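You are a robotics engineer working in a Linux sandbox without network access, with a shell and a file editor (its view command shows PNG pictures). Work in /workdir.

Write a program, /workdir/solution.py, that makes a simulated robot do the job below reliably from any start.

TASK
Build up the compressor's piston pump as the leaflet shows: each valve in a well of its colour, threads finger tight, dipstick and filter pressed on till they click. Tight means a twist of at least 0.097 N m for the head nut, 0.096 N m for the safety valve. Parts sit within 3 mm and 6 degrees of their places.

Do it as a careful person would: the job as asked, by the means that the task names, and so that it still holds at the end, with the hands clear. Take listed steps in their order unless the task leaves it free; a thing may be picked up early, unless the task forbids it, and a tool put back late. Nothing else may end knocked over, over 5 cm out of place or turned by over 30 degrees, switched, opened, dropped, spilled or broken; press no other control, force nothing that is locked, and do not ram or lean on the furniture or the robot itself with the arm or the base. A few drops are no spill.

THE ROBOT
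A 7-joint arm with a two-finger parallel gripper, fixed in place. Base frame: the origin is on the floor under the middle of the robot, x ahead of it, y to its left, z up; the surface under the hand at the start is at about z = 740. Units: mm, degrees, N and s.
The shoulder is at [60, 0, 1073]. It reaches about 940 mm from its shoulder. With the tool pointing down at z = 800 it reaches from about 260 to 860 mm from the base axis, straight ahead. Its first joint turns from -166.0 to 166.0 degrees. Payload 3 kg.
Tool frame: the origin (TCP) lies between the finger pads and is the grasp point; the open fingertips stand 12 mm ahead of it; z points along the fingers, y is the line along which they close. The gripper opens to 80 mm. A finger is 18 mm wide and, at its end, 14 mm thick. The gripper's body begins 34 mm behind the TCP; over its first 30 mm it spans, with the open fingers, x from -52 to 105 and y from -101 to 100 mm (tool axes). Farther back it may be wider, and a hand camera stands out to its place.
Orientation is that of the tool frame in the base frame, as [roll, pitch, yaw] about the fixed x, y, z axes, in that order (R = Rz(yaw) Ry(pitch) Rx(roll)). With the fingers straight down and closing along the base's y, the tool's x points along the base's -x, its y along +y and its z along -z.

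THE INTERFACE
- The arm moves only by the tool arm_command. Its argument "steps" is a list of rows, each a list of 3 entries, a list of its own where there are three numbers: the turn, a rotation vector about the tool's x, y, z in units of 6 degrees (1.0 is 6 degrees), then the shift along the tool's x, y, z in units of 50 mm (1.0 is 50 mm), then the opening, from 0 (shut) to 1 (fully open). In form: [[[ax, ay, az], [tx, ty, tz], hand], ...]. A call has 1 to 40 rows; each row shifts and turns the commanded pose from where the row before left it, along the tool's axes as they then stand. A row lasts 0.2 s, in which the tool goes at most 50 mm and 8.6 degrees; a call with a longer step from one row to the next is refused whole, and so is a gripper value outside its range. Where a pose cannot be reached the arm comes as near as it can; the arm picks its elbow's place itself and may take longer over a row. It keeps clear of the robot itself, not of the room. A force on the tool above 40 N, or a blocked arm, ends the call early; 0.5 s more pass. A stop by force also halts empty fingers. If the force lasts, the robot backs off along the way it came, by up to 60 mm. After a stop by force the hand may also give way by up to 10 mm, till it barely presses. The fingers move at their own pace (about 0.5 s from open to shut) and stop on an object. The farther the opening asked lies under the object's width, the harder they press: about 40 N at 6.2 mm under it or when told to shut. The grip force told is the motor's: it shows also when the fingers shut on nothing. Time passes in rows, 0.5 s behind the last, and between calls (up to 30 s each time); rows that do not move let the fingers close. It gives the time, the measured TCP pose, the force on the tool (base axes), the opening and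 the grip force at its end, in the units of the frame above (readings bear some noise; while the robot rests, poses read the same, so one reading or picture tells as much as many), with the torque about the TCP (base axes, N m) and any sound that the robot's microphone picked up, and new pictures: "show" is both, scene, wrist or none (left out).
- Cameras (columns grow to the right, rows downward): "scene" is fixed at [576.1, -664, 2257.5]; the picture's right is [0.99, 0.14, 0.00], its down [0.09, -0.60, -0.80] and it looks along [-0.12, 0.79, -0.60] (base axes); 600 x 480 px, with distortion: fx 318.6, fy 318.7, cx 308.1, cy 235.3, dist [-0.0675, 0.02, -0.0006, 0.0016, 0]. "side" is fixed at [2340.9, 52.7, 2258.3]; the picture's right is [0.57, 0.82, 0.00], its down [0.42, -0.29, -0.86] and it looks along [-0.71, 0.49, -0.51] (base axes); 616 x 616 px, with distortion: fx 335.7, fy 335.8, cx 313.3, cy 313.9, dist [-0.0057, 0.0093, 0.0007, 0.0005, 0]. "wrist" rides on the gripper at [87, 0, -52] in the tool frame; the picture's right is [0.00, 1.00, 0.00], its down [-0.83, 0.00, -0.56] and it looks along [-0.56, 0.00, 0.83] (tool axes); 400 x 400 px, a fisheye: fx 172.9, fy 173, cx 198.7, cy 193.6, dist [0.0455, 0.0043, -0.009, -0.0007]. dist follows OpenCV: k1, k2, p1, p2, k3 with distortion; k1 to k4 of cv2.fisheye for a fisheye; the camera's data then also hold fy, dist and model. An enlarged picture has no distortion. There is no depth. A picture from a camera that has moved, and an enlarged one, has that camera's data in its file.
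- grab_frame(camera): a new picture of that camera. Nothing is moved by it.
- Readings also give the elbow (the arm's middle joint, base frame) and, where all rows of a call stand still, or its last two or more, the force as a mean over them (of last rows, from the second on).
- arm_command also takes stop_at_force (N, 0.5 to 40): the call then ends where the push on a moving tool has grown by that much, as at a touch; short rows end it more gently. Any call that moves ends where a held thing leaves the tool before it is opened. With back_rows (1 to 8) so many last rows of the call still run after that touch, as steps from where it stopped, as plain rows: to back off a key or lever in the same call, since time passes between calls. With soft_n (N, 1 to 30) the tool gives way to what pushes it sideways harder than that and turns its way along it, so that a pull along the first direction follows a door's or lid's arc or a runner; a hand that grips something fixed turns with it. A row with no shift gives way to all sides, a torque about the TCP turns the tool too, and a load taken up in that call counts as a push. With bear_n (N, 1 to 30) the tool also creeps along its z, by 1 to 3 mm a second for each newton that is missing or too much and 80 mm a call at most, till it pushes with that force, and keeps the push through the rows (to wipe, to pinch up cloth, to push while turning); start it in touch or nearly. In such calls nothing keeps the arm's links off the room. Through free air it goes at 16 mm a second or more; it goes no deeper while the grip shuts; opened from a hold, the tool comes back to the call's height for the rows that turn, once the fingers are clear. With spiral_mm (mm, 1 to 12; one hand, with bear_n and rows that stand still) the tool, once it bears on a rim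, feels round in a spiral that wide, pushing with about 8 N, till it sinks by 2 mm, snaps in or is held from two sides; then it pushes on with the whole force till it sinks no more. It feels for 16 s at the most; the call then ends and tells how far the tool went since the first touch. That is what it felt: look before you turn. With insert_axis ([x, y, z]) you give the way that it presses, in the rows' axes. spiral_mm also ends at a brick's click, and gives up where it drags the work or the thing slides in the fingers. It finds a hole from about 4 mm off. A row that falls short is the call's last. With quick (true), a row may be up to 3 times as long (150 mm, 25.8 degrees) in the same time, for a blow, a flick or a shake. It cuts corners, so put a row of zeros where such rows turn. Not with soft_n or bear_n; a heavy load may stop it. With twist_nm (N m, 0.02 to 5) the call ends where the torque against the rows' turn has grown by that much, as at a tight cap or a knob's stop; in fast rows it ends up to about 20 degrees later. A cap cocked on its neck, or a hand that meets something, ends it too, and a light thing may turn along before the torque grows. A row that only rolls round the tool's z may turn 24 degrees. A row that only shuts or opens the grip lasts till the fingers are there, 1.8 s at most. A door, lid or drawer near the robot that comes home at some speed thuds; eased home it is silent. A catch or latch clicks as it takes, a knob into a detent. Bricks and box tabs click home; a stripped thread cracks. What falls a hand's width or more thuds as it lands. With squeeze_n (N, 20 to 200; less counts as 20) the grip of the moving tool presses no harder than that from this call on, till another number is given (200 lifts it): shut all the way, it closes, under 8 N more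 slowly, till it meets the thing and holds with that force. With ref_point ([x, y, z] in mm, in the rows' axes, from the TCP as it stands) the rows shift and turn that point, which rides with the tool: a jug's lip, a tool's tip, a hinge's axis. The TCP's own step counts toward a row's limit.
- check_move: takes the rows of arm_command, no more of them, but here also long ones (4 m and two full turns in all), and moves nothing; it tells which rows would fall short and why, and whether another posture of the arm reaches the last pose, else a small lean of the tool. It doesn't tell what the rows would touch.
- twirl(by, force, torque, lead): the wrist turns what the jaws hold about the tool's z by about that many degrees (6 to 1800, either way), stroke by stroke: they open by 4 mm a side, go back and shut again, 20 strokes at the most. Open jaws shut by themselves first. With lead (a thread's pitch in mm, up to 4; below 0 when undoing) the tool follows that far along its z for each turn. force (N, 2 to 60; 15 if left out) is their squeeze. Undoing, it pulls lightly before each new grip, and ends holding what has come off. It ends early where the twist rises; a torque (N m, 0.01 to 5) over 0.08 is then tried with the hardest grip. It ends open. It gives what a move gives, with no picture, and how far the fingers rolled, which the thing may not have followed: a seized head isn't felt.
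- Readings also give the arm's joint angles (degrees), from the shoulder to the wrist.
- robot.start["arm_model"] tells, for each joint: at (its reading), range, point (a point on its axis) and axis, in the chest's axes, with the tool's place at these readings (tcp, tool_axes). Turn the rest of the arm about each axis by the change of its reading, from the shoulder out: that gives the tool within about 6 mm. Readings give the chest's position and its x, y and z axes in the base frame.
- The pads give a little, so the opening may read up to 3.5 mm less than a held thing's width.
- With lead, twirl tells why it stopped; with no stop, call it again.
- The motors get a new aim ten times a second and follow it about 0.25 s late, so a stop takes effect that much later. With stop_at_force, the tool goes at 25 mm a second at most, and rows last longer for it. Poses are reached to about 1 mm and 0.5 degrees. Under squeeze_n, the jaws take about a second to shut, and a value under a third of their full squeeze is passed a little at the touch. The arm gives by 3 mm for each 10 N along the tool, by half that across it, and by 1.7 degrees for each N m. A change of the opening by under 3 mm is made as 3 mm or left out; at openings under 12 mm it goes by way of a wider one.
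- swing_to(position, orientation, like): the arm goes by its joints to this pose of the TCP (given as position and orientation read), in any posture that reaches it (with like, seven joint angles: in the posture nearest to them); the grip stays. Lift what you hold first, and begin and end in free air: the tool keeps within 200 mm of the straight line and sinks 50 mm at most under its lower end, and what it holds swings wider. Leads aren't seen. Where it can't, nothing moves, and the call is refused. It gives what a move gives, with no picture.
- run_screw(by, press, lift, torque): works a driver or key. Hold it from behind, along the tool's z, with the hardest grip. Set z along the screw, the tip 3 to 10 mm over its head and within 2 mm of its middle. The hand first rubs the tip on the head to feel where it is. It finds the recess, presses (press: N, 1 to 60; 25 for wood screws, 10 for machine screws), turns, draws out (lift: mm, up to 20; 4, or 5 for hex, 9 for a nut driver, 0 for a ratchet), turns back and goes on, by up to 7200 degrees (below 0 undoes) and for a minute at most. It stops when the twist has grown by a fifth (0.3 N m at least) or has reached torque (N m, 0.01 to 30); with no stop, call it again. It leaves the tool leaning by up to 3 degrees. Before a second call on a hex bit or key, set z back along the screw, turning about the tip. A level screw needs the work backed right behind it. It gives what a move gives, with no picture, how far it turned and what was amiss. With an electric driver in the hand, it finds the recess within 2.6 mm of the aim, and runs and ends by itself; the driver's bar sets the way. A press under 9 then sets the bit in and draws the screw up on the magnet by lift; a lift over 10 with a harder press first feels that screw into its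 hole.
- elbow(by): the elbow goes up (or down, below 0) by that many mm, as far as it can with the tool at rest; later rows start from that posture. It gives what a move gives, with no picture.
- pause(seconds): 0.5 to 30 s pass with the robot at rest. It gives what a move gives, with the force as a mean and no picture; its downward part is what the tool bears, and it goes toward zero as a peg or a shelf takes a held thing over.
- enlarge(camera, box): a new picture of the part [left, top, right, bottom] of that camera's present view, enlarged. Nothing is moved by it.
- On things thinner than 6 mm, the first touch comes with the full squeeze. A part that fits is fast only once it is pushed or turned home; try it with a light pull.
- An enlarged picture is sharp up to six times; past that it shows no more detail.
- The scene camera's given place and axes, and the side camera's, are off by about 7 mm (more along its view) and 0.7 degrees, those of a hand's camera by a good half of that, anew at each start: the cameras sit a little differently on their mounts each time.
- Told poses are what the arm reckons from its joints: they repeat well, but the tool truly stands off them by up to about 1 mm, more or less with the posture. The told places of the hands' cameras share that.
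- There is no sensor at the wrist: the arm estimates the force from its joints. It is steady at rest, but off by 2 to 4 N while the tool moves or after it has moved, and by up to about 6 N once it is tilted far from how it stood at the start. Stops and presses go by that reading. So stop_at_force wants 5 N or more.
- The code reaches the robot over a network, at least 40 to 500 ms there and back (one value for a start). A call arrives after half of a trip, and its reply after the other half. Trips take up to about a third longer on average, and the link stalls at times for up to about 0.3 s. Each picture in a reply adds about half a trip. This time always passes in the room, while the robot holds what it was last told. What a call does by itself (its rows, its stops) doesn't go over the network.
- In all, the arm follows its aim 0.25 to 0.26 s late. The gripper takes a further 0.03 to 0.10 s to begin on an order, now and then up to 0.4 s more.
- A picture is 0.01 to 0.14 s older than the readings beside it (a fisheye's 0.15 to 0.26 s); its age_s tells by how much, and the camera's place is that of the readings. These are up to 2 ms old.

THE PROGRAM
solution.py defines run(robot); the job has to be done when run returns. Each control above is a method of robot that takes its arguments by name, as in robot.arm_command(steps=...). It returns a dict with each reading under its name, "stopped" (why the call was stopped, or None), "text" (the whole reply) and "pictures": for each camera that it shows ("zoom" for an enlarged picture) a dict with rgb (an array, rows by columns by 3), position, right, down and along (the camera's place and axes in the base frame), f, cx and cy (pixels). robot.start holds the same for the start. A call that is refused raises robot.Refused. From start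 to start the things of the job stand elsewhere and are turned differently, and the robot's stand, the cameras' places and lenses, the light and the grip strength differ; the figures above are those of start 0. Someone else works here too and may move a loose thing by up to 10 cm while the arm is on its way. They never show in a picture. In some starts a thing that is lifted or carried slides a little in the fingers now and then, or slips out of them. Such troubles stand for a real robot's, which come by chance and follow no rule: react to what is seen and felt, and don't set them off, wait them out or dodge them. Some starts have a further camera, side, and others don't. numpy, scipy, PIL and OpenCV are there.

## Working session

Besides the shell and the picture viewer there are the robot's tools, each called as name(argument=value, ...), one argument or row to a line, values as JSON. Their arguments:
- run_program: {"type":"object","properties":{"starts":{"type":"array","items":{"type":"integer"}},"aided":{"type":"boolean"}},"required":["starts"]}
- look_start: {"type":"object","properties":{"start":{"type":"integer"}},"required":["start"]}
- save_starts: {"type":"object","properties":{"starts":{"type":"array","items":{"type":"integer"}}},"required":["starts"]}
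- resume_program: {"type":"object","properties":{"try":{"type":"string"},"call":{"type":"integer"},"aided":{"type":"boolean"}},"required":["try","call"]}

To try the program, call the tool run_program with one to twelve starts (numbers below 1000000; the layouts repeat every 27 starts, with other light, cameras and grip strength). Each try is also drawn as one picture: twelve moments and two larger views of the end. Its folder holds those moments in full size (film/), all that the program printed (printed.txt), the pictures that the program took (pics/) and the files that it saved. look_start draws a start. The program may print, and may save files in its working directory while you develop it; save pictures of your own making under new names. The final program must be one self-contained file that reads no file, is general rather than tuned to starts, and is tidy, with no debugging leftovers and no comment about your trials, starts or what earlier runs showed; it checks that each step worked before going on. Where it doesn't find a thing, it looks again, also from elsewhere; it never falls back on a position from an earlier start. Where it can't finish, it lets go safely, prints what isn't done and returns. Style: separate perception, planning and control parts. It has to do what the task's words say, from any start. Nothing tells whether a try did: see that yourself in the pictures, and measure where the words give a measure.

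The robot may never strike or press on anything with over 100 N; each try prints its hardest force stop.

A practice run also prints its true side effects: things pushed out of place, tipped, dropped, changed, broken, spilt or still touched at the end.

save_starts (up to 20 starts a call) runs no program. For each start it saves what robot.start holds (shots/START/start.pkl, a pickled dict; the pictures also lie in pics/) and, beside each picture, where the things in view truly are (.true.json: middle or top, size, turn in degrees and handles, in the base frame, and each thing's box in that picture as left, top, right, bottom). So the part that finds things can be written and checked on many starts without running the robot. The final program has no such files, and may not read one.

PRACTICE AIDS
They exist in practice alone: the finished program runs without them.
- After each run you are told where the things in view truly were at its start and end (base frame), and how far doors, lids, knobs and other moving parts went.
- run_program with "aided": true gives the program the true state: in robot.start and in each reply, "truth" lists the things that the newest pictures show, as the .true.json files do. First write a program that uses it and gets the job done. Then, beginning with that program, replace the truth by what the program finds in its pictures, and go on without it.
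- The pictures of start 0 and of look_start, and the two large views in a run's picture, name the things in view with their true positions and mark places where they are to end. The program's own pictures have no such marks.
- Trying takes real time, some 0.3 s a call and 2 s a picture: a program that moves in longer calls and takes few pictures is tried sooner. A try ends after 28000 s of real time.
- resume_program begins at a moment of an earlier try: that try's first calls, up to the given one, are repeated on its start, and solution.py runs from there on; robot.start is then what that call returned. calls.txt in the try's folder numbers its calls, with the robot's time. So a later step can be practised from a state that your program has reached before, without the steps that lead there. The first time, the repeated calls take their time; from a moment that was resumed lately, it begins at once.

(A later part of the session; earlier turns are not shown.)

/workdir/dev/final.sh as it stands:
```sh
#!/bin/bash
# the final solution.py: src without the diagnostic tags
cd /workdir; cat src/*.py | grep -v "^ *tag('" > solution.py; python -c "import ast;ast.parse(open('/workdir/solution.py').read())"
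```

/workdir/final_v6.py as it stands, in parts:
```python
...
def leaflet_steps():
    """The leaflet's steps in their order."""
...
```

resume_program(
  try="066_start253",
  call=159,
  aided=true,
)

```text
start 253: the program ran to its end; ended at 452 s after 98 calls; force stops 0; side effects: none; picture: runs/070_start253/film.png
truly, at the start (base frame, mm): copper gasket middle [45.0, 535.0, 755.0], turned -52.0 degrees; valve plate middle [208.0, 713.0, 745.0], turned -19.0 degrees; delivery valve middle [252.0, 425.0, 747.0], turned 12.0 degrees; delivery valve middle [501.0, 166.0, 747.0], turned -165.0 degrees; intake valve middle [450.0, 97.0, 747.0], turned -143.0 degrees; intake valve middle [293.0, 391.0, 747.0], turned 115.0 degrees; head gasket middle [121.0, 594.0, 755.0], turned -52.0 degrees; cylinder head middle [434.0, 275.0, 767.0], turned -100.0 degrees; pleated element middle [680.0, 198.0, 751.0], turned 39.0 degrees; head nut middle [205.0, 477.0, 745.0], turned 33.0 degrees; head nut middle [457.0, 148.0, 745.0], turned 67.0 degrees; head nut middle [213.0, 530.0, 745.0], turned 63.0 degrees; pump dipstick middle [21.0, 735.0, 750.0], turned -69.0 degrees; safety valve middle [94.0, 823.0, 793.0], turned -59.0 degrees; filter base middle [518.0, 492.0, 749.0], turned -145.0 degrees; filter cover middle [651.0, 303.0, 754.0], turned 164.0 degrees
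truly, at the end (base frame, mm): copper gasket middle [354.0, 496.0, 853.0], turned -45.0 degrees; valve plate middle [208.0, 713.0, 745.0], turned -19.0 degrees; delivery valve middle [252.0, 425.0, 747.0], turned 12.0 degrees; delivery valve middle [501.0, 166.0, 747.0], turned -165.0 degrees; intake valve middle [450.0, 97.0, 747.0], turned -143.0 degrees; intake valve middle [293.0, 391.0, 747.0], turned 115.0 degrees; head gasket middle [121.0, 594.0, 755.0], turned -52.0 degrees; cylinder head middle [434.0, 275.0, 767.0], turned -100.0 degrees; pleated element middle [680.0, 198.0, 751.0], turned 39.0 degrees; head nut middle [205.0, 477.0, 745.0], turned 33.0 degrees; head nut middle [457.0, 148.0, 745.0], turned 67.0 degrees; head nut middle [343.0, 657.0, 745.0], turned 30.0 degrees; pump dipstick middle [21.0, 735.0, 750.0], turned -69.0 degrees; safety valve middle [94.0, 823.0, 793.0], turned -59.0 degrees; filter base middle [602.0, 395.0, 749.0], turned -101.0 degrees; filter cover middle [651.0, 303.0, 754.0], turned 164.0 degrees
fitted
cpu 18 s, 98 calls
```

```bash
cd /workdir; tail -22 runs/070_start253/diag.txt | cut -c1-160; dev/final.sh; cp solution.py final_v6.py; diff final_v5.py final_v6.py; md5sum solution.py
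```

```text
[52 374s]   stray copper gasket 0.85 [547.  247.4 741.3] tilt 0 ('true', [547.0, 248.0, 741.0], 0)
[56 384s]   seen head nut 0.75 0.66 [459. 148. 746.]
[57 384s]   doubt safety valve 0.73 0.07 [549. 298. 793.]
[58 384s]   doubt head nut 0.73 0.16 [567. 248. 746.]
[59 384s]   doubt safety valve 0.72 0.11 [564. 282. 793.]
[66 395s]   doubt safety valve 0.74 0.07 [547. 278. 793.]
[67 395s]   doubt safety valve 0.72 0.12 [562. 201. 793.]
[70 402s]   doubt red valve 0.80 0.00 [512. 169. 747.]
[73 408s]   seen red valve 0.98 0.87 [251. 424. 747.]
[74 408s]   seen head nut 0.88 0.74 [205. 476. 746.]
[75 408s]   doubt safety valve 0.81 0.21 [350. 423. 793.]
[77 413s] searched; lacks ['head gasket', 'valve plate', 'safety valve', 'dipstick', 'head nut'] cpu 15
[77 413s] COPPER GASKET direct r 546 lean 0 [0. 0. 0.] w 56 roll 0 skew 0 rake 0 floor 0.0 cpu 0
[86 428s]       held [  0.4   0.1 -12.    0.    0.    0. ] 0.91 lag [ 0.3  0.  -0.1] F [ 0.  3. -0.] 
[86 428s]     took ag 0.91 off [-0.4  0.3  0. ] op 55.8
[86 428s]     way (35, [23, 37, 38, 38, 42, 67, 140, 144, 190, 190, 190, 190]) cpu 0.4
[88 438s]     carried; q [40.5, 16.0, 19.3, 121.0, -7.6, 44.1, -70.4]
[90 439s]       held [  0.3   0.2 -12.1  -0.1   0.    0. ] 0.86 lag [ 0.2  0.1 -0. ] F [ 1. -0.  3.] 
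[92 441s]       held [  0.3   0.1 -12.    0.1  -0.    0. ] 0.88 lag [ 0.3  0.1 -0.1] F [1. 3. 3.] 
[95 448s]       held [  0.3   0.1 -12.3   0.1   3.3   0.2] 0.90 lag [ 0.7 -0.2  0.6] F [0. 2. 2.] 
[95 448s]     in at [-0.3  0.6  7.4 -0.1  3.6 -0. ]
[98 452s]     inspect off=[-0.1   0.29  0.41  0.5 ] agreement=0.9
1266,1267c1266,1269
<               *slab_grasps(0, (33,), (0, 8), (0, 5, 10, 15), floors=(0,), cost=4),
<               *slab_grasps(0, (0, 20), (0, 8), floors=(0,), cost=16)]
---
>               *slab_grasps(0, shifts=(0, 8), floors=(0,), cost=12),
>               *slab_grasps(0, (33,), floors=(0,), cost=8),  # the fingertips' corners hold only its middle well
>               *slab_grasps(0, (20,), (0, 8), floors=(0,), cost=22),
>               *slab_grasps(0, (33,), (0, 8), (0, 5, 10, 15), floors=(0,), cost=18)]
2145,2146c2147,2156
<         arm.move(arm.aim.shifted(12 * Z), step=6)
<         self.look_at_held(1.0)
---
>         self.lift()
> 
>     def lift(self):
>         """Lifts the gripped part a little. A grasp that loses it at once is less trusted from then on."""
>         try:
>             self.arm.move(self.arm.aim.shifted(12 * Z), step=6)
>             self.look_at_held(1.0)
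>         except Lost:
>             self.planner.letdowns.append(self.goal)
>             raise
2da269e867f33562d8423cdbafece0b8  solution.py
```

```bash
cd /workdir; md5sum solution.py final_v6.py; grep -c -E "_Tap|diag\(|tag\(|_AM" solution.py; python -c "import solution; print(len(solution.leaflet_steps()))"; ls runs | tail -6; ls runs | sed 's/.*start//' | sort -n | uniq | tail -5
```

```text
2da269e867f33562d8423cdbafece0b8  solution.py
2da269e867f33562d8423cdbafece0b8  final_v6.py
3
17
066_start259
066_start260
066_start261
068_start253
069_start253
070_start253
257
258
259
260
261
```

```bash
cd /workdir; grep -n -E "_Tap|diag\(|tag\(|_AM" solution.py
```

```text
66:    return turn(azimuth * Z) @ np.diag([-1.0, 1.0, -1.0])
672:            change = -np.linalg.solve(weighted @ slopes + np.diag(prior),
853:    mean, scatter = np.zeros(6), np.diag(spread ** 2)
```

run_program(
  starts=[262,263,264,265,266,267,268,269,270,271],
)

```text
start 262: the program ran to its end; ended at 1280 s after 651 calls; force stops 0; side effects: none; picture: runs/071_start262/film.png
truly, at the start (base frame, mm): copper gasket middle [232.0, 410.0, 755.0], turned -78.0 degrees; valve plate middle [429.0, 554.0, 745.0], turned 26.0 degrees; delivery valve middle [656.0, 363.0, 747.0], turned -144.0 degrees; delivery valve middle [413.0, 260.0, 747.0], turned 171.0 degrees; intake valve middle [811.0, -85.0, 747.0], turned 148.0 degrees; head gasket middle [326.0, 431.0, 755.0], turned -78.0 degrees; cylinder head middle [837.0, 161.0, 767.0], turned 143.0 degrees; pleated element middle [426.0, 126.0, 751.0], turned 143.0 degrees; pump dipstick middle [447.0, 360.0, 750.0], turned 50.0 degrees; safety valve middle [323.0, 598.0, 793.0], turned -50.0 degrees; filter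 base middle [754.0, -153.0, 749.0], turned 62.0 degrees; filter cover middle [673.0, -6.0, 754.0], turned -50.0 degrees; gasket rest middle [279.0, 421.0, 747.0], turned -78.0 degrees; drilled block middle [346.0, 617.0, 760.0], turned -50.0 degrees
truly, at the end (base frame, mm): copper gasket middle [566.0, 282.0, 853.0], turned -45.0 degrees; valve plate middle [567.0, 283.0, 859.0], turned -45.0 degrees; intake valve middle [561.0, 306.0, 864.0], turned 177.0 degrees; head gasket middle [566.0, 282.0, 864.0], turned -45.0 degrees; cylinder head middle [566.0, 283.0, 892.0], turned -45.0 degrees; pleated element middle [554.0, 295.0, 923.0], turned 159.0 degrees; head nut middle [592.0, 230.0, 896.0], turned 40.0 degrees; head nut middle [513.0, 309.0, 896.0], turned -50.0 degrees; head nut middle [615.0, 260.0, 896.0], turned -152.0 degrees; pump dipstick middle [634.0, 214.0, 798.0], turned -50.0 degrees; safety valve middle [583.0, 266.0, 918.0], turned 5.0 degrees; filter base middle [554.0, 295.0, 916.0], turned 121.0 degrees; filter cover middle [554.0, 295.0, 926.0], turned -6.0 degrees; leaflet middle [741.0, 565.0, 873.0], turned -46.0 degrees; gasket rest middle [279.0, 421.0, 747.0], turned -78.0 degrees

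start 263: the program ran to its end; ended at 1637 s after 711 calls; force stops 0; side effects: none; picture: runs/071_start263/film.png
truly, at the start (base frame, mm): copper gasket middle [63.0, 574.0, 755.0], turned -49.0 degrees; valve plate middle [352.0, 658.0, 745.0], turned 145.0 degrees; delivery valve middle [251.0, 386.0, 747.0], turned 107.0 degrees; delivery valve middle [483.0, 572.0, 747.0], turned -151.0 degrees; intake valve middle [576.0, 66.0, 747.0], turned 123.0 degrees; intake valve middle [640.0, 381.0, 747.0], turned -53.0 degrees; head gasket middle [135.0, 637.0, 755.0], turned -49.0 degrees; cylinder head middle [602.0, 282.0, 767.0], turned 138.0 degrees; pleated element middle [466.0, 273.0, 751.0], turned 33.0 degrees; head nut middle [198.0, 452.0, 745.0], turned 117.0 degrees; head nut middle [243.0, 439.0, 745.0], turned 56.0 degrees; head nut middle [330.0, 256.0, 745.0], turned -5.0 degrees; pump dipstick middle [-74.0, 762.0, 750.0], turned 169.0 degrees; safety valve middle [16.0, 764.0, 793.0], turned -31.0 degrees; filter base middle [280.0, 320.0, 749.0], turned -83.0 degrees; filter cover middle [647.0, 143.0, 754.0], turned 152.0 degrees
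truly, at the end (base frame, mm): copper gasket middle [354.0, 495.0, 853.0], turned -45.0 degrees; valve plate middle [353.0, 495.0, 858.0], turned -45.0 degrees; head gasket middle [354.0, 495.0, 864.0], turned -45.0 degrees; cylinder head middle [354.0, 495.0, 892.0], turned -45.0 degrees; pleated element middle [343.0, 506.0, 923.0], turned 65.0 degrees; head nut middle [380.0, 442.0, 896.0], turned 79.0 degrees; head nut middle [301.0, 521.0, 896.0], turned -85.0 degrees; head nut middle [403.0, 472.0, 896.0], turned 56.0 degrees; pump dipstick middle [422.0, 426.0, 798.0], turned -72.0 degrees; safety valve middle [371.0, 478.0, 918.0], turned 46.0 degrees; filter base middle [342.0, 507.0, 916.0], turned -81.0 degrees; filter cover middle [342.0, 507.0, 926.0], turned -164.0 degrees; leaflet middle [526.0, 744.0, 873.0], turned -48.0 degrees; gasket rest middle [31.0, 583.0, 747.0], turned 0.0 degrees
The valve plate: it is not where it was.
The valve plate: it is not where it was.
The head gasket: it is not where it was.

start 264: the program ran to its end; ended at 1296 s after 611 calls; force stops 0; side effects: none; picture: runs/071_start264/film.png
truly, at the start (base frame, mm): copper gasket middle [8.0, 589.0, 755.0], turned -57.0 degrees; valve plate middle [131.0, 769.0, 745.0], turned 142.0 degrees; delivery valve middle [444.0, 412.0, 747.0], turned 151.0 degrees; delivery valve middle [611.0, 285.0, 747.0], turned -88.0 degrees; intake valve middle [456.0, 120.0, 747.0], turned -10.0 degrees; intake valve middle [255.0, 319.0, 747.0], turned 148.0 degrees; head gasket middle [88.0, 642.0, 755.0], turned -57.0 degrees; cylinder head middle [459.0, 282.0, 767.0], turned -178.0 degrees; pleated element middle [188.0, 390.0, 751.0], turned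 -66.0 degrees; head nut middle [298.0, 344.0, 745.0], turned 143.0 degrees; pump dipstick middle [94.0, 448.0, 750.0], turned -135.0 degrees; filter base middle [349.0, 624.0, 749.0], turned -149.0 degrees; filter cover middle [391.0, 138.0, 754.0], turned -54.0 degrees
truly, at the end (base frame, mm): copper gasket middle [283.0, 495.0, 853.0], turned -45.0 degrees; valve plate middle [282.0, 496.0, 859.0], turned -45.0 degrees; delivery valve middle [259.0, 501.0, 864.0], turned -79.0 degrees; intake valve middle [306.0, 491.0, 864.0], turned 72.0 degrees; head gasket middle [283.0, 495.0, 864.0], turned -45.0 degrees; cylinder head middle [283.0, 495.0, 892.0], turned -45.0 degrees; pleated element middle [271.0, 508.0, 923.0], turned -50.0 degrees; head nut middle [309.0, 442.0, 896.0], turned 143.0 degrees; head nut middle [332.0, 472.0, 896.0], turned -1.0 degrees; head nut middle [230.0, 521.0, 896.0], turned -70.0 degrees; pump dipstick middle [351.0, 427.0, 798.0], turned -56.0 degrees; safety valve middle [300.0, 478.0, 918.0], turned 25.0 degrees; filter base middle [271.0, 507.0, 916.0], turned -135.0 degrees; filter cover middle [271.0, 507.0, 926.0], turned -8.0 degrees; gasket rest middle [48.0, 616.0, 747.0], turned -57.0 degrees; leaflet middle [549.0, 701.0, 873.0], turned -45.0 degrees

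start 265: the program ran to its end; ended at 1385 s after 699 calls; force stops 0; side effects: none; picture: runs/071_start265/film.png
truly, at the start (base frame, mm): copper gasket middle [119.0, 529.0, 755.0], turned -53.0 degrees; valve plate middle [331.0, 626.0, 745.0], turned -3.0 degrees; delivery valve middle [545.0, 122.0, 747.0], turned -85.0 degrees; delivery valve middle [580.0, 92.0, 747.0], turned -80.0 degrees; intake valve middle [476.0, 222.0, 747.0], turned 170.0 degrees; intake valve middle [657.0, 143.0, 747.0], turned 156.0 degrees; head gasket middle [196.0, 586.0, 755.0], turned -53.0 degrees; cylinder head middle [632.0, 352.0, 767.0], turned 66.0 degrees; pleated element middle [635.0, 24.0, 751.0], turned 40.0 degrees; head nut middle [209.0, 465.0, 745.0], turned 179.0 degrees; pump dipstick middle [290.0, 448.0, 750.0], turned -163.0 degrees; safety valve middle [87.0, 702.0, 793.0], turned -83.0 degrees; filter base middle [712.0, 271.0, 749.0], turned -3.0 degrees; filter cover middle [744.0, 16.0, 754.0], turned 113.0 degrees
truly, at the end (base frame, mm): copper gasket middle [425.0, 424.0, 853.0], turned -45.0 degrees; valve plate middle [424.0, 425.0, 859.0], turned -45.0 degrees; head gasket middle [425.0, 424.0, 864.0], turned -45.0 degrees; cylinder head middle [424.0, 425.0, 892.0], turned -45.0 degrees; head nut middle [450.0, 371.0, 896.0], turned 81.0 degrees; head nut middle [371.0, 451.0, 896.0], turned 95.0 degrees; head nut middle [474.0, 402.0, 896.0], turned 178.0 degrees; head nut middle [401.0, 474.0, 896.0], turned -143.0 degrees; pump dipstick middle [493.0, 356.0, 798.0], turned -6.0 degrees; safety valve middle [441.0, 408.0, 918.0], turned -45.0 degrees; filter base middle [412.0, 437.0, 916.0], turned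 29.0 degrees; filter cover middle [412.0, 437.0, 926.0], turned 159.0 degrees; leaflet middle [649.0, 624.0, 873.0], turned -49.0 degrees; gasket rest middle [158.0, 558.0, 747.0], turned -53.0 degrees
The dipstick: it is not where it was.

start 266: the program ran to its end; ended at 1591 s after 678 calls; force stops 0; side effects: none; picture: runs/071_start266/film.png
truly, at the start (base frame, mm): copper gasket middle [64.0, 561.0, 755.0], turned -43.0 degrees; valve plate middle [285.0, 670.0, 745.0], turned 30.0 degrees; delivery valve middle [373.0, 313.0, 747.0], turned -77.0 degrees; delivery valve middle [404.0, 209.0, 747.0], turned 133.0 degrees; intake valve middle [618.0, 305.0, 747.0], turned -76.0 degrees; intake valve middle [327.0, 355.0, 747.0], turned 124.0 degrees; head gasket middle [129.0, 632.0, 755.0], turned -43.0 degrees; cylinder head middle [711.0, 344.0, 767.0], turned 116.0 degrees; pleated element middle [495.0, 70.0, 751.0], turned -149.0 degrees; pump dipstick middle [1.0, 532.0, 750.0], turned -155.0 degrees; safety valve middle [192.0, 704.0, 793.0], turned -45.0 degrees; filter base middle [505.0, 365.0, 749.0], turned 110.0 degrees; filter cover middle [565.0, 135.0, 754.0], turned -176.0 degrees; gasket rest middle [97.0, 596.0, 747.0], turned -43.0 degrees
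truly, at the end (base frame, mm): copper gasket middle [354.0, 496.0, 853.0], turned -45.0 degrees; valve plate middle [354.0, 495.0, 859.0], turned -45.0 degrees; delivery valve middle [359.0, 472.0, 864.0], turned -84.0 degrees; delivery valve middle [331.0, 500.0, 864.0], turned 126.0 degrees; intake valve middle [377.0, 490.0, 864.0], turned -47.0 degrees; intake valve middle [348.0, 518.0, 864.0], turned 140.0 degrees; head gasket middle [353.0, 494.0, 864.0], turned -45.0 degrees; cylinder head middle [353.0, 496.0, 892.0], turned -45.0 degrees; pleated element middle [341.0, 507.0, 923.0], turned -104.0 degrees; head nut middle [301.0, 521.0, 896.0], turned -84.0 degrees; head nut middle [331.0, 544.0, 896.0], turned 10.0 degrees; head nut middle [403.0, 472.0, 896.0], turned 177.0 degrees; head nut middle [380.0, 442.0, 896.0], turned -160.0 degrees; pump dipstick middle [422.0, 426.0, 798.0], turned -85.0 degrees; safety valve middle [370.0, 478.0, 918.0], turned 45.0 degrees; filter base middle [341.0, 508.0, 916.0], turned 126.0 degrees
The red valve: it is not where it was.

start 267: the program ran to its end; ended at 1489 s after 706 calls; force stops 0; side effects: none; picture: runs/071_start267/film.png
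truly, at the start (base frame, mm): copper gasket middle [383.0, 242.0, 755.0], turned -45.0 degrees; valve plate middle [573.0, 413.0, 745.0], turned -160.0 degrees; delivery valve middle [587.0, 103.0, 747.0], turned -41.0 degrees; delivery valve middle [697.0, -84.0, 747.0], turned -13.0 degrees; intake valve middle [821.0, -164.0, 747.0], turned 166.0 degrees; intake valve middle [614.0, 41.0, 747.0], turned 175.0 degrees; head gasket middle [451.0, 310.0, 755.0], turned -45.0 degrees; cylinder head middle [808.0, 2.0, 767.0], turned 157.0 degrees; pleated element middle [932.0, 104.0, 751.0], turned 61.0 degrees; head nut middle [710.0, -29.0, 745.0], turned -20.0 degrees; head nut middle [270.0, 294.0, 745.0], turned -11.0 degrees; head nut middle [614.0, -13.0, 745.0], turned -107.0 degrees; head nut middle [800.0, 273.0, 745.0], turned 2.0 degrees; pump dipstick middle [539.0, 22.0, 750.0], turned -82.0 degrees; safety valve middle [311.0, 407.0, 793.0], turned -25.0 degrees; filter base middle [836.0, -243.0, 749.0], turned -62.0 degrees
truly, at the end (base frame, mm): copper gasket middle [672.0, 177.0, 853.0], turned -45.0 degrees; valve plate middle [672.0, 177.0, 859.0], turned -45.0 degrees; delivery valve middle [678.0, 154.0, 864.0], turned -18.0 degrees; delivery valve middle [650.0, 182.0, 864.0], turned -16.0 degrees; intake valve middle [667.0, 200.0, 864.0], turned -155.0 degrees; intake valve middle [695.0, 172.0, 864.0], turned -137.0 degrees; head gasket middle [672.0, 177.0, 864.0], turned -45.0 degrees; cylinder head middle [671.0, 177.0, 892.0], turned -45.0 degrees; pleated element middle [659.0, 188.0, 923.0], turned -90.0 degrees; head nut middle [649.0, 227.0, 896.0], turned 101.0 degrees; head nut middle [619.0, 203.0, 896.0], turned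 60.0 degrees; head nut middle [698.0, 124.0, 896.0], turned 41.0 degrees; head nut middle [721.0, 154.0, 896.0], turned -30.0 degrees; pump dipstick middle [740.0, 108.0, 798.0], turned -92.0 degrees; safety valve middle [688.0, 160.0, 918.0], turned 55.0 degrees; filter base middle [659.0, 189.0, 916.0], turned 29.0 degrees
The filter base: it has to be taken another way.
The filter element: it has to be taken another way.
The filter cover: it is not where it was.
The red valve: it is not where it was.
The filter cover: it has to be taken another way.

start 268: the program ran to its end; ended at 1443 s after 710 calls; force stops 2, the hardest at 40 N; side effects: none; picture: runs/071_start268/film.png
truly, at the start (base frame, mm): copper gasket middle [-11.0, 651.0, 755.0], turned -41.0 degrees; valve plate middle [181.0, 779.0, 745.0], turned -105.0 degrees; delivery valve middle [87.0, 569.0, 747.0], turned 180.0 degrees; delivery valve middle [607.0, 585.0, 747.0], turned -100.0 degrees; intake valve middle [220.0, 401.0, 747.0], turned -118.0 degrees; intake valve middle [353.0, 303.0, 747.0], turned -125.0 degrees; head gasket middle [52.0, 724.0, 755.0], turned -41.0 degrees; cylinder head middle [521.0, 344.0, 767.0], turned 104.0 degrees; pleated element middle [402.0, 395.0, 751.0], turned -155.0 degrees; head nut middle [173.0, 479.0, 745.0], turned -159.0 degrees; head nut middle [386.0, 646.0, 745.0], turned 141.0 degrees; head nut middle [346.0, 669.0, 745.0], turned 56.0 degrees; head nut middle [382.0, 329.0, 745.0], turned 85.0 degrees; pump dipstick middle [123.0, 628.0, 750.0], turned 56.0 degrees; safety valve middle [-8.0, 823.0, 793.0], turned -49.0 degrees; filter base middle [93.0, 477.0, 749.0], turned 156.0 degrees
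truly, at the end (base frame, mm): copper gasket middle [283.0, 566.0, 853.0], turned -45.0 degrees; valve plate middle [283.0, 566.0, 859.0], turned -45.0 degrees; delivery valve middle [289.0, 543.0, 864.0], turned 126.0 degrees; delivery valve middle [260.0, 571.0, 864.0], turned -18.0 degrees; intake valve middle [306.0, 560.0, 864.0], turned -126.0 degrees; intake valve middle [277.0, 589.0, 864.0], turned -81.0 degrees; head gasket middle [283.0, 566.0, 864.0], turned -45.0 degrees; cylinder head middle [282.0, 566.0, 892.0], turned -45.0 degrees; pleated element middle [270.0, 578.0, 923.0], turned -125.0 degrees; head nut middle [309.0, 513.0, 896.0], turned -14.0 degrees; head nut middle [332.0, 543.0, 896.0], turned -119.0 degrees; head nut middle [260.0, 615.0, 896.0], turned 83.0 degrees; head nut middle [230.0, 592.0, 896.0], turned -129.0 degrees; pump dipstick middle [351.0, 497.0, 798.0], turned -25.0 degrees; safety valve middle [299.0, 549.0, 918.0], turned -75.0 degrees; filter base middle [270.0, 578.0, 916.0], turned 141.0 degrees
The red valve: it has slid too far in the fingers.
The safety valve: it has to be taken another way.

start 269: the program ran to its end; ended at 1393 s after 658 calls; force stops 3, the hardest at 40 N; side effects: none; picture: runs/071_start269/film.png
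truly, at the start (base frame, mm): copper gasket middle [36.0, 575.0, 755.0], turned -56.0 degrees; valve plate middle [175.0, 459.0, 745.0], turned 61.0 degrees; delivery valve middle [573.0, 491.0, 747.0], turned 82.0 degrees; delivery valve middle [452.0, 199.0, 747.0], turned 168.0 degrees; intake valve middle [716.0, 346.0, 747.0], turned 54.0 degrees; intake valve middle [361.0, 172.0, 747.0], turned -165.0 degrees; head gasket middle [116.0, 629.0, 755.0], turned -56.0 degrees; cylinder head middle [474.0, 333.0, 767.0], turned 106.0 degrees; pleated element middle [208.0, 367.0, 751.0], turned -12.0 degrees; head nut middle [231.0, 415.0, 745.0], turned 2.0 degrees; head nut middle [280.0, 373.0, 745.0], turned 6.0 degrees; head nut middle [321.0, 365.0, 745.0], turned -180.0 degrees; pump dipstick middle [223.0, 674.0, 750.0], turned -134.0 degrees; filter base middle [495.0, 553.0, 749.0], turned 3.0 degrees; filter cover middle [599.0, 217.0, 754.0], turned 156.0 degrees
truly, at the end (base frame, mm): copper gasket middle [354.0, 495.0, 853.0], turned -45.0 degrees; valve plate middle [354.0, 495.0, 859.0], turned -45.0 degrees; head gasket middle [354.0, 495.0, 864.0], turned -45.0 degrees; cylinder head middle [353.0, 495.0, 892.0], turned -45.0 degrees; pleated element middle [341.0, 507.0, 923.0], turned -26.0 degrees; head nut middle [301.0, 521.0, 896.0], turned 155.0 degrees; head nut middle [380.0, 442.0, 896.0], turned -58.0 degrees; head nut middle [403.0, 472.0, 896.0], turned 85.0 degrees; pump dipstick middle [422.0, 426.0, 798.0], turned -10.0 degrees; safety valve middle [370.0, 478.0, 918.0], turned -14.0 degrees; filter base middle [341.0, 507.0, 916.0], turned 16.0 degrees; filter cover middle [341.0, 507.0, 926.0], turned 135.0 degrees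; leaflet middle [561.0, 720.0, 873.0], turned -40.0 degrees; gasket rest middle [76.0, 602.0, 747.0], turned -56.0 degrees
The filter cover: it slipped out of the fingers.

start 270: the program ran to its end; ended at 1197 s after 644 calls; force stops 0; side effects: none; picture: runs/071_start270/film.png
truly, at the start (base frame, mm): copper gasket middle [88.0, 481.0, 755.0], turned -46.0 degrees; valve plate middle [317.0, 739.0, 745.0], turned -150.0 degrees; delivery valve middle [257.0, 482.0, 747.0], turned -173.0 degrees; delivery valve middle [758.0, 172.0, 747.0], turned 129.0 degrees; intake valve middle [566.0, 274.0, 747.0], turned -20.0 degrees; intake valve middle [302.0, 253.0, 747.0], turned 45.0 degrees; head gasket middle [157.0, 548.0, 755.0], turned -46.0 degrees; cylinder head middle [615.0, 148.0, 767.0], turned -135.0 degrees; pleated element middle [487.0, 229.0, 751.0], turned 71.0 degrees; head nut middle [330.0, 349.0, 745.0], turned 162.0 degrees; head nut middle [362.0, 249.0, 745.0], turned -137.0 degrees; head nut middle [509.0, 100.0, 745.0], turned 14.0 degrees; head nut middle [552.0, 453.0, 745.0], turned -147.0 degrees; pump dipstick middle [-29.0, 677.0, 750.0], turned 128.0 degrees; safety valve middle [117.0, 704.0, 793.0], turned -28.0 degrees; filter base middle [726.0, 67.0, 749.0], turned 106.0 degrees
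truly, at the end (base frame, mm): copper gasket middle [424.0, 425.0, 853.0], turned -45.0 degrees; valve plate middle [425.0, 424.0, 859.0], turned -45.0 degrees; delivery valve middle [430.0, 401.0, 864.0], turned 134.0 degrees; delivery valve middle [402.0, 430.0, 864.0], turned 151.0 degrees; intake valve middle [448.0, 419.0, 864.0], turned -2.0 degrees; intake valve middle [420.0, 447.0, 864.0], turned 56.0 degrees; head gasket middle [424.0, 424.0, 864.0], turned -45.0 degrees; cylinder head middle [425.0, 424.0, 892.0], turned -45.0 degrees; pleated element middle [413.0, 436.0, 923.0], turned 86.0 degrees; head nut middle [474.0, 402.0, 896.0], turned -63.0 degrees; head nut middle [450.0, 371.0, 896.0], turned 140.0 degrees; head nut middle [371.0, 451.0, 896.0], turned -143.0 degrees; pump dipstick middle [493.0, 356.0, 798.0], turned -41.0 degrees; safety valve middle [442.0, 407.0, 918.0], turned 15.0 degrees; filter base middle [413.0, 436.0, 916.0], turned 150.0 degrees; filter cover middle [413.0, 436.0, 926.0], turned -34.0 degrees

start 271: the program ran to its end; ended at 1409 s after 687 calls; force stops 0; side effects: none; picture: runs/071_start271/film.png
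truly, at the start (base frame, mm): copper gasket middle [161.0, 421.0, 755.0], turned -46.0 degrees; valve plate middle [422.0, 560.0, 745.0], turned 44.0 degrees; delivery valve middle [654.0, -47.0, 747.0], turned 171.0 degrees; intake valve middle [379.0, 276.0, 747.0], turned 132.0 degrees; intake valve middle [844.0, 275.0, 747.0], turned 31.0 degrees; head gasket middle [229.0, 488.0, 755.0], turned -46.0 degrees; cylinder head middle [659.0, 43.0, 767.0], turned -44.0 degrees; pleated element middle [721.0, 118.0, 751.0], turned 21.0 degrees; head nut middle [418.0, 320.0, 745.0], turned -105.0 degrees; head nut middle [337.0, 498.0, 745.0], turned 144.0 degrees; pump dipstick middle [341.0, 584.0, 750.0], turned -59.0 degrees; filter base middle [467.0, 184.0, 749.0], turned 80.0 degrees; filter cover middle [662.0, 235.0, 754.0], turned 113.0 degrees
truly, at the end (base frame, mm): copper gasket middle [495.0, 353.0, 853.0], turned -45.0 degrees; valve plate middle [495.0, 353.0, 858.0], turned -45.0 degrees; delivery valve middle [501.0, 330.0, 864.0], turned -154.0 degrees; intake valve middle [518.0, 348.0, 864.0], turned 150.0 degrees; intake valve middle [490.0, 377.0, 864.0], turned 57.0 degrees; head gasket middle [495.0, 353.0, 864.0], turned -45.0 degrees; cylinder head middle [495.0, 354.0, 892.0], turned -45.0 degrees; pleated element middle [484.0, 366.0, 923.0], turned 51.0 degrees; head nut middle [544.0, 331.0, 896.0], turned 23.0 degrees; head nut middle [521.0, 301.0, 896.0], turned -104.0 degrees; head nut middle [442.0, 380.0, 896.0], turned 128.0 degrees; pump dipstick middle [564.0, 285.0, 798.0], turned -20.0 degrees; safety valve middle [512.0, 337.0, 918.0], turned 6.0 degrees; filter base middle [483.0, 366.0, 916.0], turned 95.0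 degrees; filter cover middle [483.0, 366.0, 926.0], turned 176.0 degrees; leaflet middle [698.0, 561.0, 873.0], turned -46.0 degrees
The head nut: it is not where it was.
```

```bash
cd /workdir; md5sum solution.py; for f in chk clk nb nw; do echo "--- $f"; head -c 1800 dev/$f.py; done; ls runs/071_start262; ls runs/071_start262/film; tail -8 runs/071_start262/calls.txt; ls runs/071_start262/pics | tail -6
```

```text
2da269e867f33562d8423cdbafece0b8  solution.py
--- chk
"per run: the last close picture of the valve plate (before the head gasket) and the last picture"
import sys,glob,cv2,json,numpy as np
W=300; rows=[]
for d in sys.argv[1:]:
    F=sorted(glob.glob(f'/workdir/runs/{d}/pics/*_zoom.png'),key=lambda f:int(f.split('/')[-1].split('_')[0])); best=[]
    for f in F:
        im=cv2.imread(f); h=cv2.cvtColor(im,cv2.COLOR_BGR2HSV)
        def blobs(m): 
            n,_,st,_=cv2.connectedComponentsWithStats(cv2.morphologyEx(np.uint8(m),cv2.MORPH_OPEN,np.ones((3,3)))); return st[1:,4]
        blue=(h[...,0]>100)&(h[...,0]<128)&(h[...,1]>150)&(h[...,2]>120); 
        best.append(blue.mean())
    best=np.array(best); idx=[i for i in np.flatnonzero(best>0.012) if json.load(open(F[i][:-3]+'json'))['position'][2]>930]
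    pick=[F[idx[-2]],F[idx[-1]],F[-1]]; T=[]
    for f in pick:
        im=cv2.imread(f); s=W/max(im.shape[:2]); im=cv2.resize(im,None,fx=s,fy=s,interpolation=cv2.INTER_AREA)
        t=np.zeros((W,W,3),np.uint8); t[:im.shape[0],:im.shape[1]]=im[:W,:W]; cv2.putText(t,d[-3:]+' '+f.split('/')[-1][:3],(3,14),0,.5,(0,255,255),1); T.append(t)
    rows.append(np.hstack(T))
while len(rows)%2: rows.append(rows[0]*0)
cv2.imwrite('/workdir/view/a.png',np.vstack([np.hstack(rows[i:i+2]) for i in range(0,len(rows),2)]))
--- clk
"presses in a clean run, from calls.txt: the durations of the calls between two pictures"
import sys,glob,numpy as np
for d in [d for a in sys.argv[1:] for d in sorted(glob.glob(f'/workdir/runs/{a}*'))]:
    L=[l.split() for l in open(d+'/calls.txt')]; L=[(int(l[0]),float(l[1]),l[3]) for l in L if len(l)>3]; out=[]
    P=[i for i,l in enumerate(L) if l[2]=='enlarge']
    for a,b in zip(P,P[1:]):
        if b-a>4 and all(l[2]=='arm_command' for l in L[a+1:b]):
            t=np.diff([l[1] for l in L[a:b]])
            if t[:3].max()<2.2 and np.sort(t[:4])[1]<1.6: out.append(f'{L[a+1][0]}:{len(t)} '+' '.join('%.1f'%x for x in t[-4:]))
    print(d.split('/')[-1],' | '.join(out))
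--- nb
from lib import *
r='062.231'; log=rawlog(r)
ns=[n for n in range(262,350) if 'pic' in log[n]]
sel=[264,266,267,273,277,303,307,335,339]
print(ns)
T=[]
for n in [266,267,272,277,298,302,307,327,334,339]:
    p=pic(r,n); im=cv2.resize(p.rgb,None,fx=400/max(p.rgb.shape[:2]),fy=400/max(p.rgb.shape[:2])); t=np.zeros((400,400,3),np.uint8); t[:im.shape[0],:im.shape[1]]=im[:400,:400]; cv2.putText(t,str(p.n),(3,14),0,.5,(255,255,0),1); T.append(t)
cv2.imwrite('/workdir/view/a.png',np.vstack([np.hstack(T[:5]),np.hstack(T[5:])])[...,::-1])
--- nw
from hm import *
import hm, plan, lib
_c=Planner.carrying
def carrying(s,start,goal,part,hold,width):
    t0=time.time(); w=_c(s,start,goal,part,hold,width)
    if w is None:
        P=[s.kinematics.posture(t) for t in poses_between(start,goal)]
        print('  noway %.1fs'%(time.time()-t0),'r %.0f->%.0f'%(radius_of(start.p),radius_of(goal.p)),'d %.0f'%apart(start.p,goal.p),'start',P[0] is not None and P[0].round(),'goal',P[-1] is not None and P[-1].round(),'none',sum(p is None for p in P),'of',len(P))
    else: print('  way %.1fs'%(time.time()-t0),'%.0f'%(max(t.p[2] for t in w)-740))
    return w
Planner.carrying=carrying
for a in [(8,1),(9,1),(3,0),(12,1)]: print(a); one(a)
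calls.txt
film
film.png
pics
printed.txt
solution.py
00_0s.png
01_39s.png
02_81s.png
03_143s.png
04_210s.png
05_299s.png
06_420s.png
07_596s.png
08_787s.png
09_977s.png
10_1147s.png
11_1280s.png
644 1272.2 s arm_command
645 1273.0 s arm_command
646 1273.8 s arm_command
647 1275.1 s arm_command
648 1276.3 s arm_command
649 1278.3 s arm_command
650 1278.5 s enlarge
651 1280.4 s arm_command
696_zoom.json
696_zoom.png
699_zoom.json
699_zoom.png
708_zoom.json
708_zoom.png
```

View /workdir/runs/071_start263/film.png

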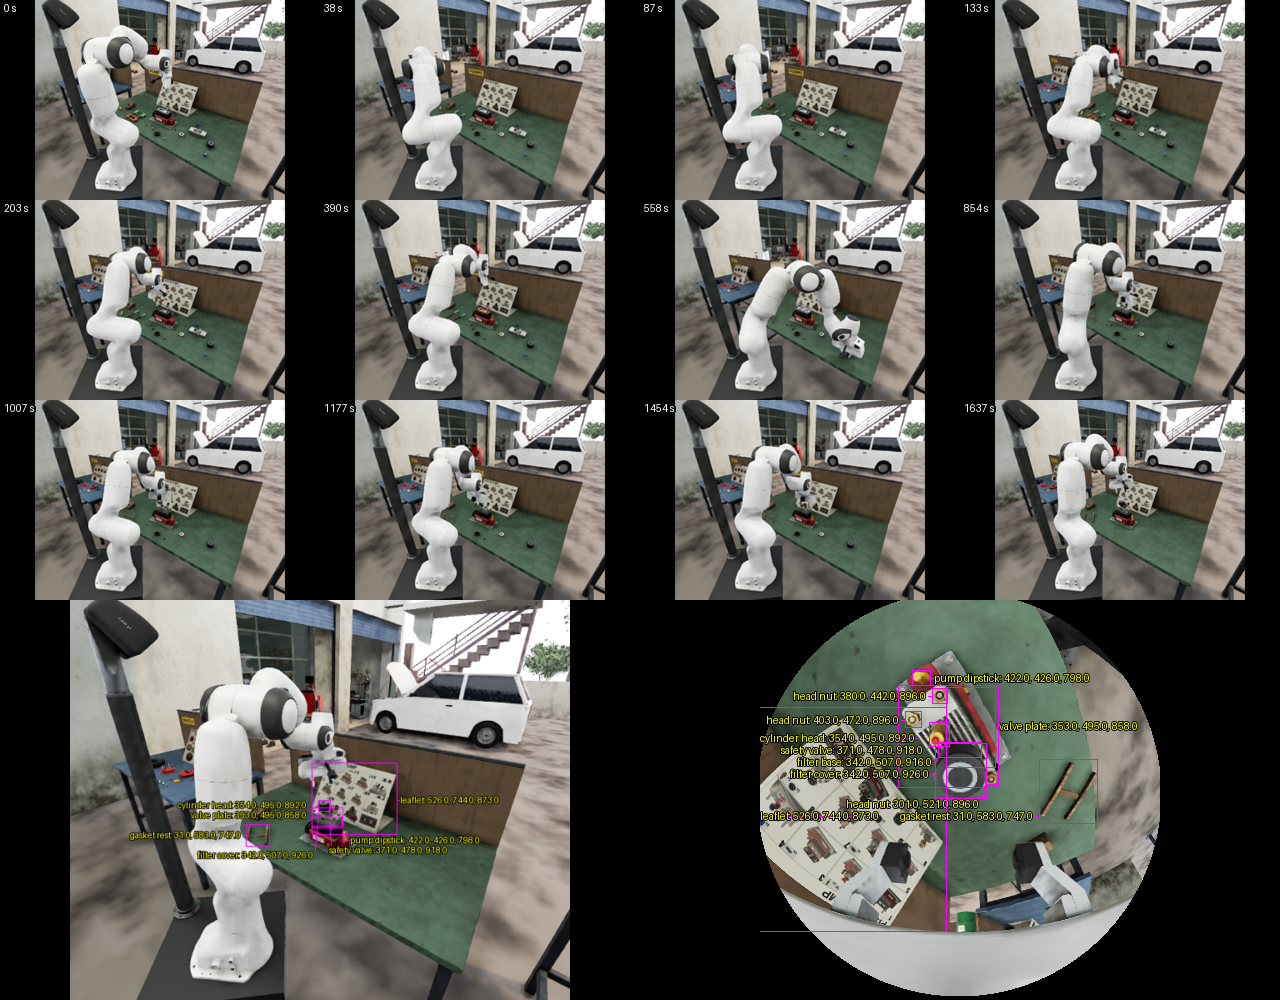

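```bash
cd /workdir; python dev/chk.py $(for s in 262 263 264 265 266 267 268 269 270 271; do echo 071_start$s; done); cp view/a.png view/chk071.png; python dev/clk.py 071 | cut -c1-260
python - <<'E'
import glob,cv2,numpy as np
num=lambda f:int(f.split('/')[-1].split('_')[0])
rows=[]
for s in (262,263,264,269,270,271):
    F=sorted(glob.glob(f'/workdir/runs/071_start{s}/pics/*_zoom.png'),key=num)
    # the pictures with brass in them, late in the run
    T=[]
    for f in F[-34:]:
        im=cv2.resize(cv2.imread(f),(110,110),interpolation=cv2.INTER_AREA); cv2.putText(im,f'{s} {num(f)}',(2,10),0,.35,(0,255,255),1); T.append(im)
    rows+= [np.hstack(T[:17]),np.hstack(T[17:])]
cv2.imwrite('/workdir/view/late071.png',np.vstack(rows))
F=sorted(glob.glob('/workdir/runs/071_start263/pics/*_zoom.png'),key=num); T=[]
for f in F:
    im=cv2.imread(f); h=cv2.cvtColor(im,cv2.COLOR_BGR2HSV)
    mint=((h[...,0]>65)&(h[...,0]<95)&(h[...,1]>50)&(h[...,2]>185)).mean()
    if mint>0.004:
        t=cv2.resize(im,(230,230),interpolation=cv2.INTER_AREA); cv2.putText(t,str(num(f)),(2,14),0,.5,(0,255,255),1); T.append(t)
T=T[:28]
while len(T)%7: T.append(T[0]*0)
cv2.imwrite('/workdir/view/rest263.png',np.vstack([np.hstack(T[i:i+7]) for i in range(0,len(T),7)]))
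E
```

```text
071_start262 134:9 0.8 1.4 1.4 2.1 | 592:11 0.8 1.7 1.8 2.0 | 643:7 0.8 1.3 1.2 2.0
071_start263 143:8 0.9 1.5 1.8 2.1 | 652:10 0.9 1.6 1.5 2.1 | 702:8 1.0 1.5 1.5 2.2
071_start264 110:6 1.0 1.3 1.6 2.2 | 549:11 1.0 1.8 1.9 2.2 | 600:10 1.0 1.6 1.6 2.1
071_start265 186:7 0.8 1.3 1.2 2.0 | 636:11 0.7 1.6 1.4 1.9 | 688:10 0.8 1.6 1.3 2.0
071_start266 156:7 1.1 1.7 1.8 2.2 | 616:10 1.1 1.7 2.2 2.3 | 667:10 1.1 1.8 2.1 2.3
071_start267 172:9 0.8 1.4 1.4 2.0 | 627:10 0.8 1.4 1.9 2.0 | 696:9 0.8 1.5 1.4 2.0
071_start268 171:8 0.8 1.4 1.4 2.0 | 370:27 1.2 1.4 1.6 2.0 | 649:11 0.8 1.6 1.4 2.0 | 700:9 0.8 1.4 1.4 2.0
071_start269 122:8 0.9 1.6 1.8 2.1 | 570:10 0.9 1.5 1.4 2.1 | 649:8 1.0 1.5 2.0 2.1
071_start270 134:8 0.7 1.4 1.7 2.0 | 584:10 0.8 1.3 1.4 2.0 | 634:9 0.7 1.4 1.3 2.0
071_start271 160:8 0.8 1.5 1.6 2.0 | 629:9 0.8 1.4 1.9 2.0 | 678:8 0.9 1.4 1.2 2.0
```

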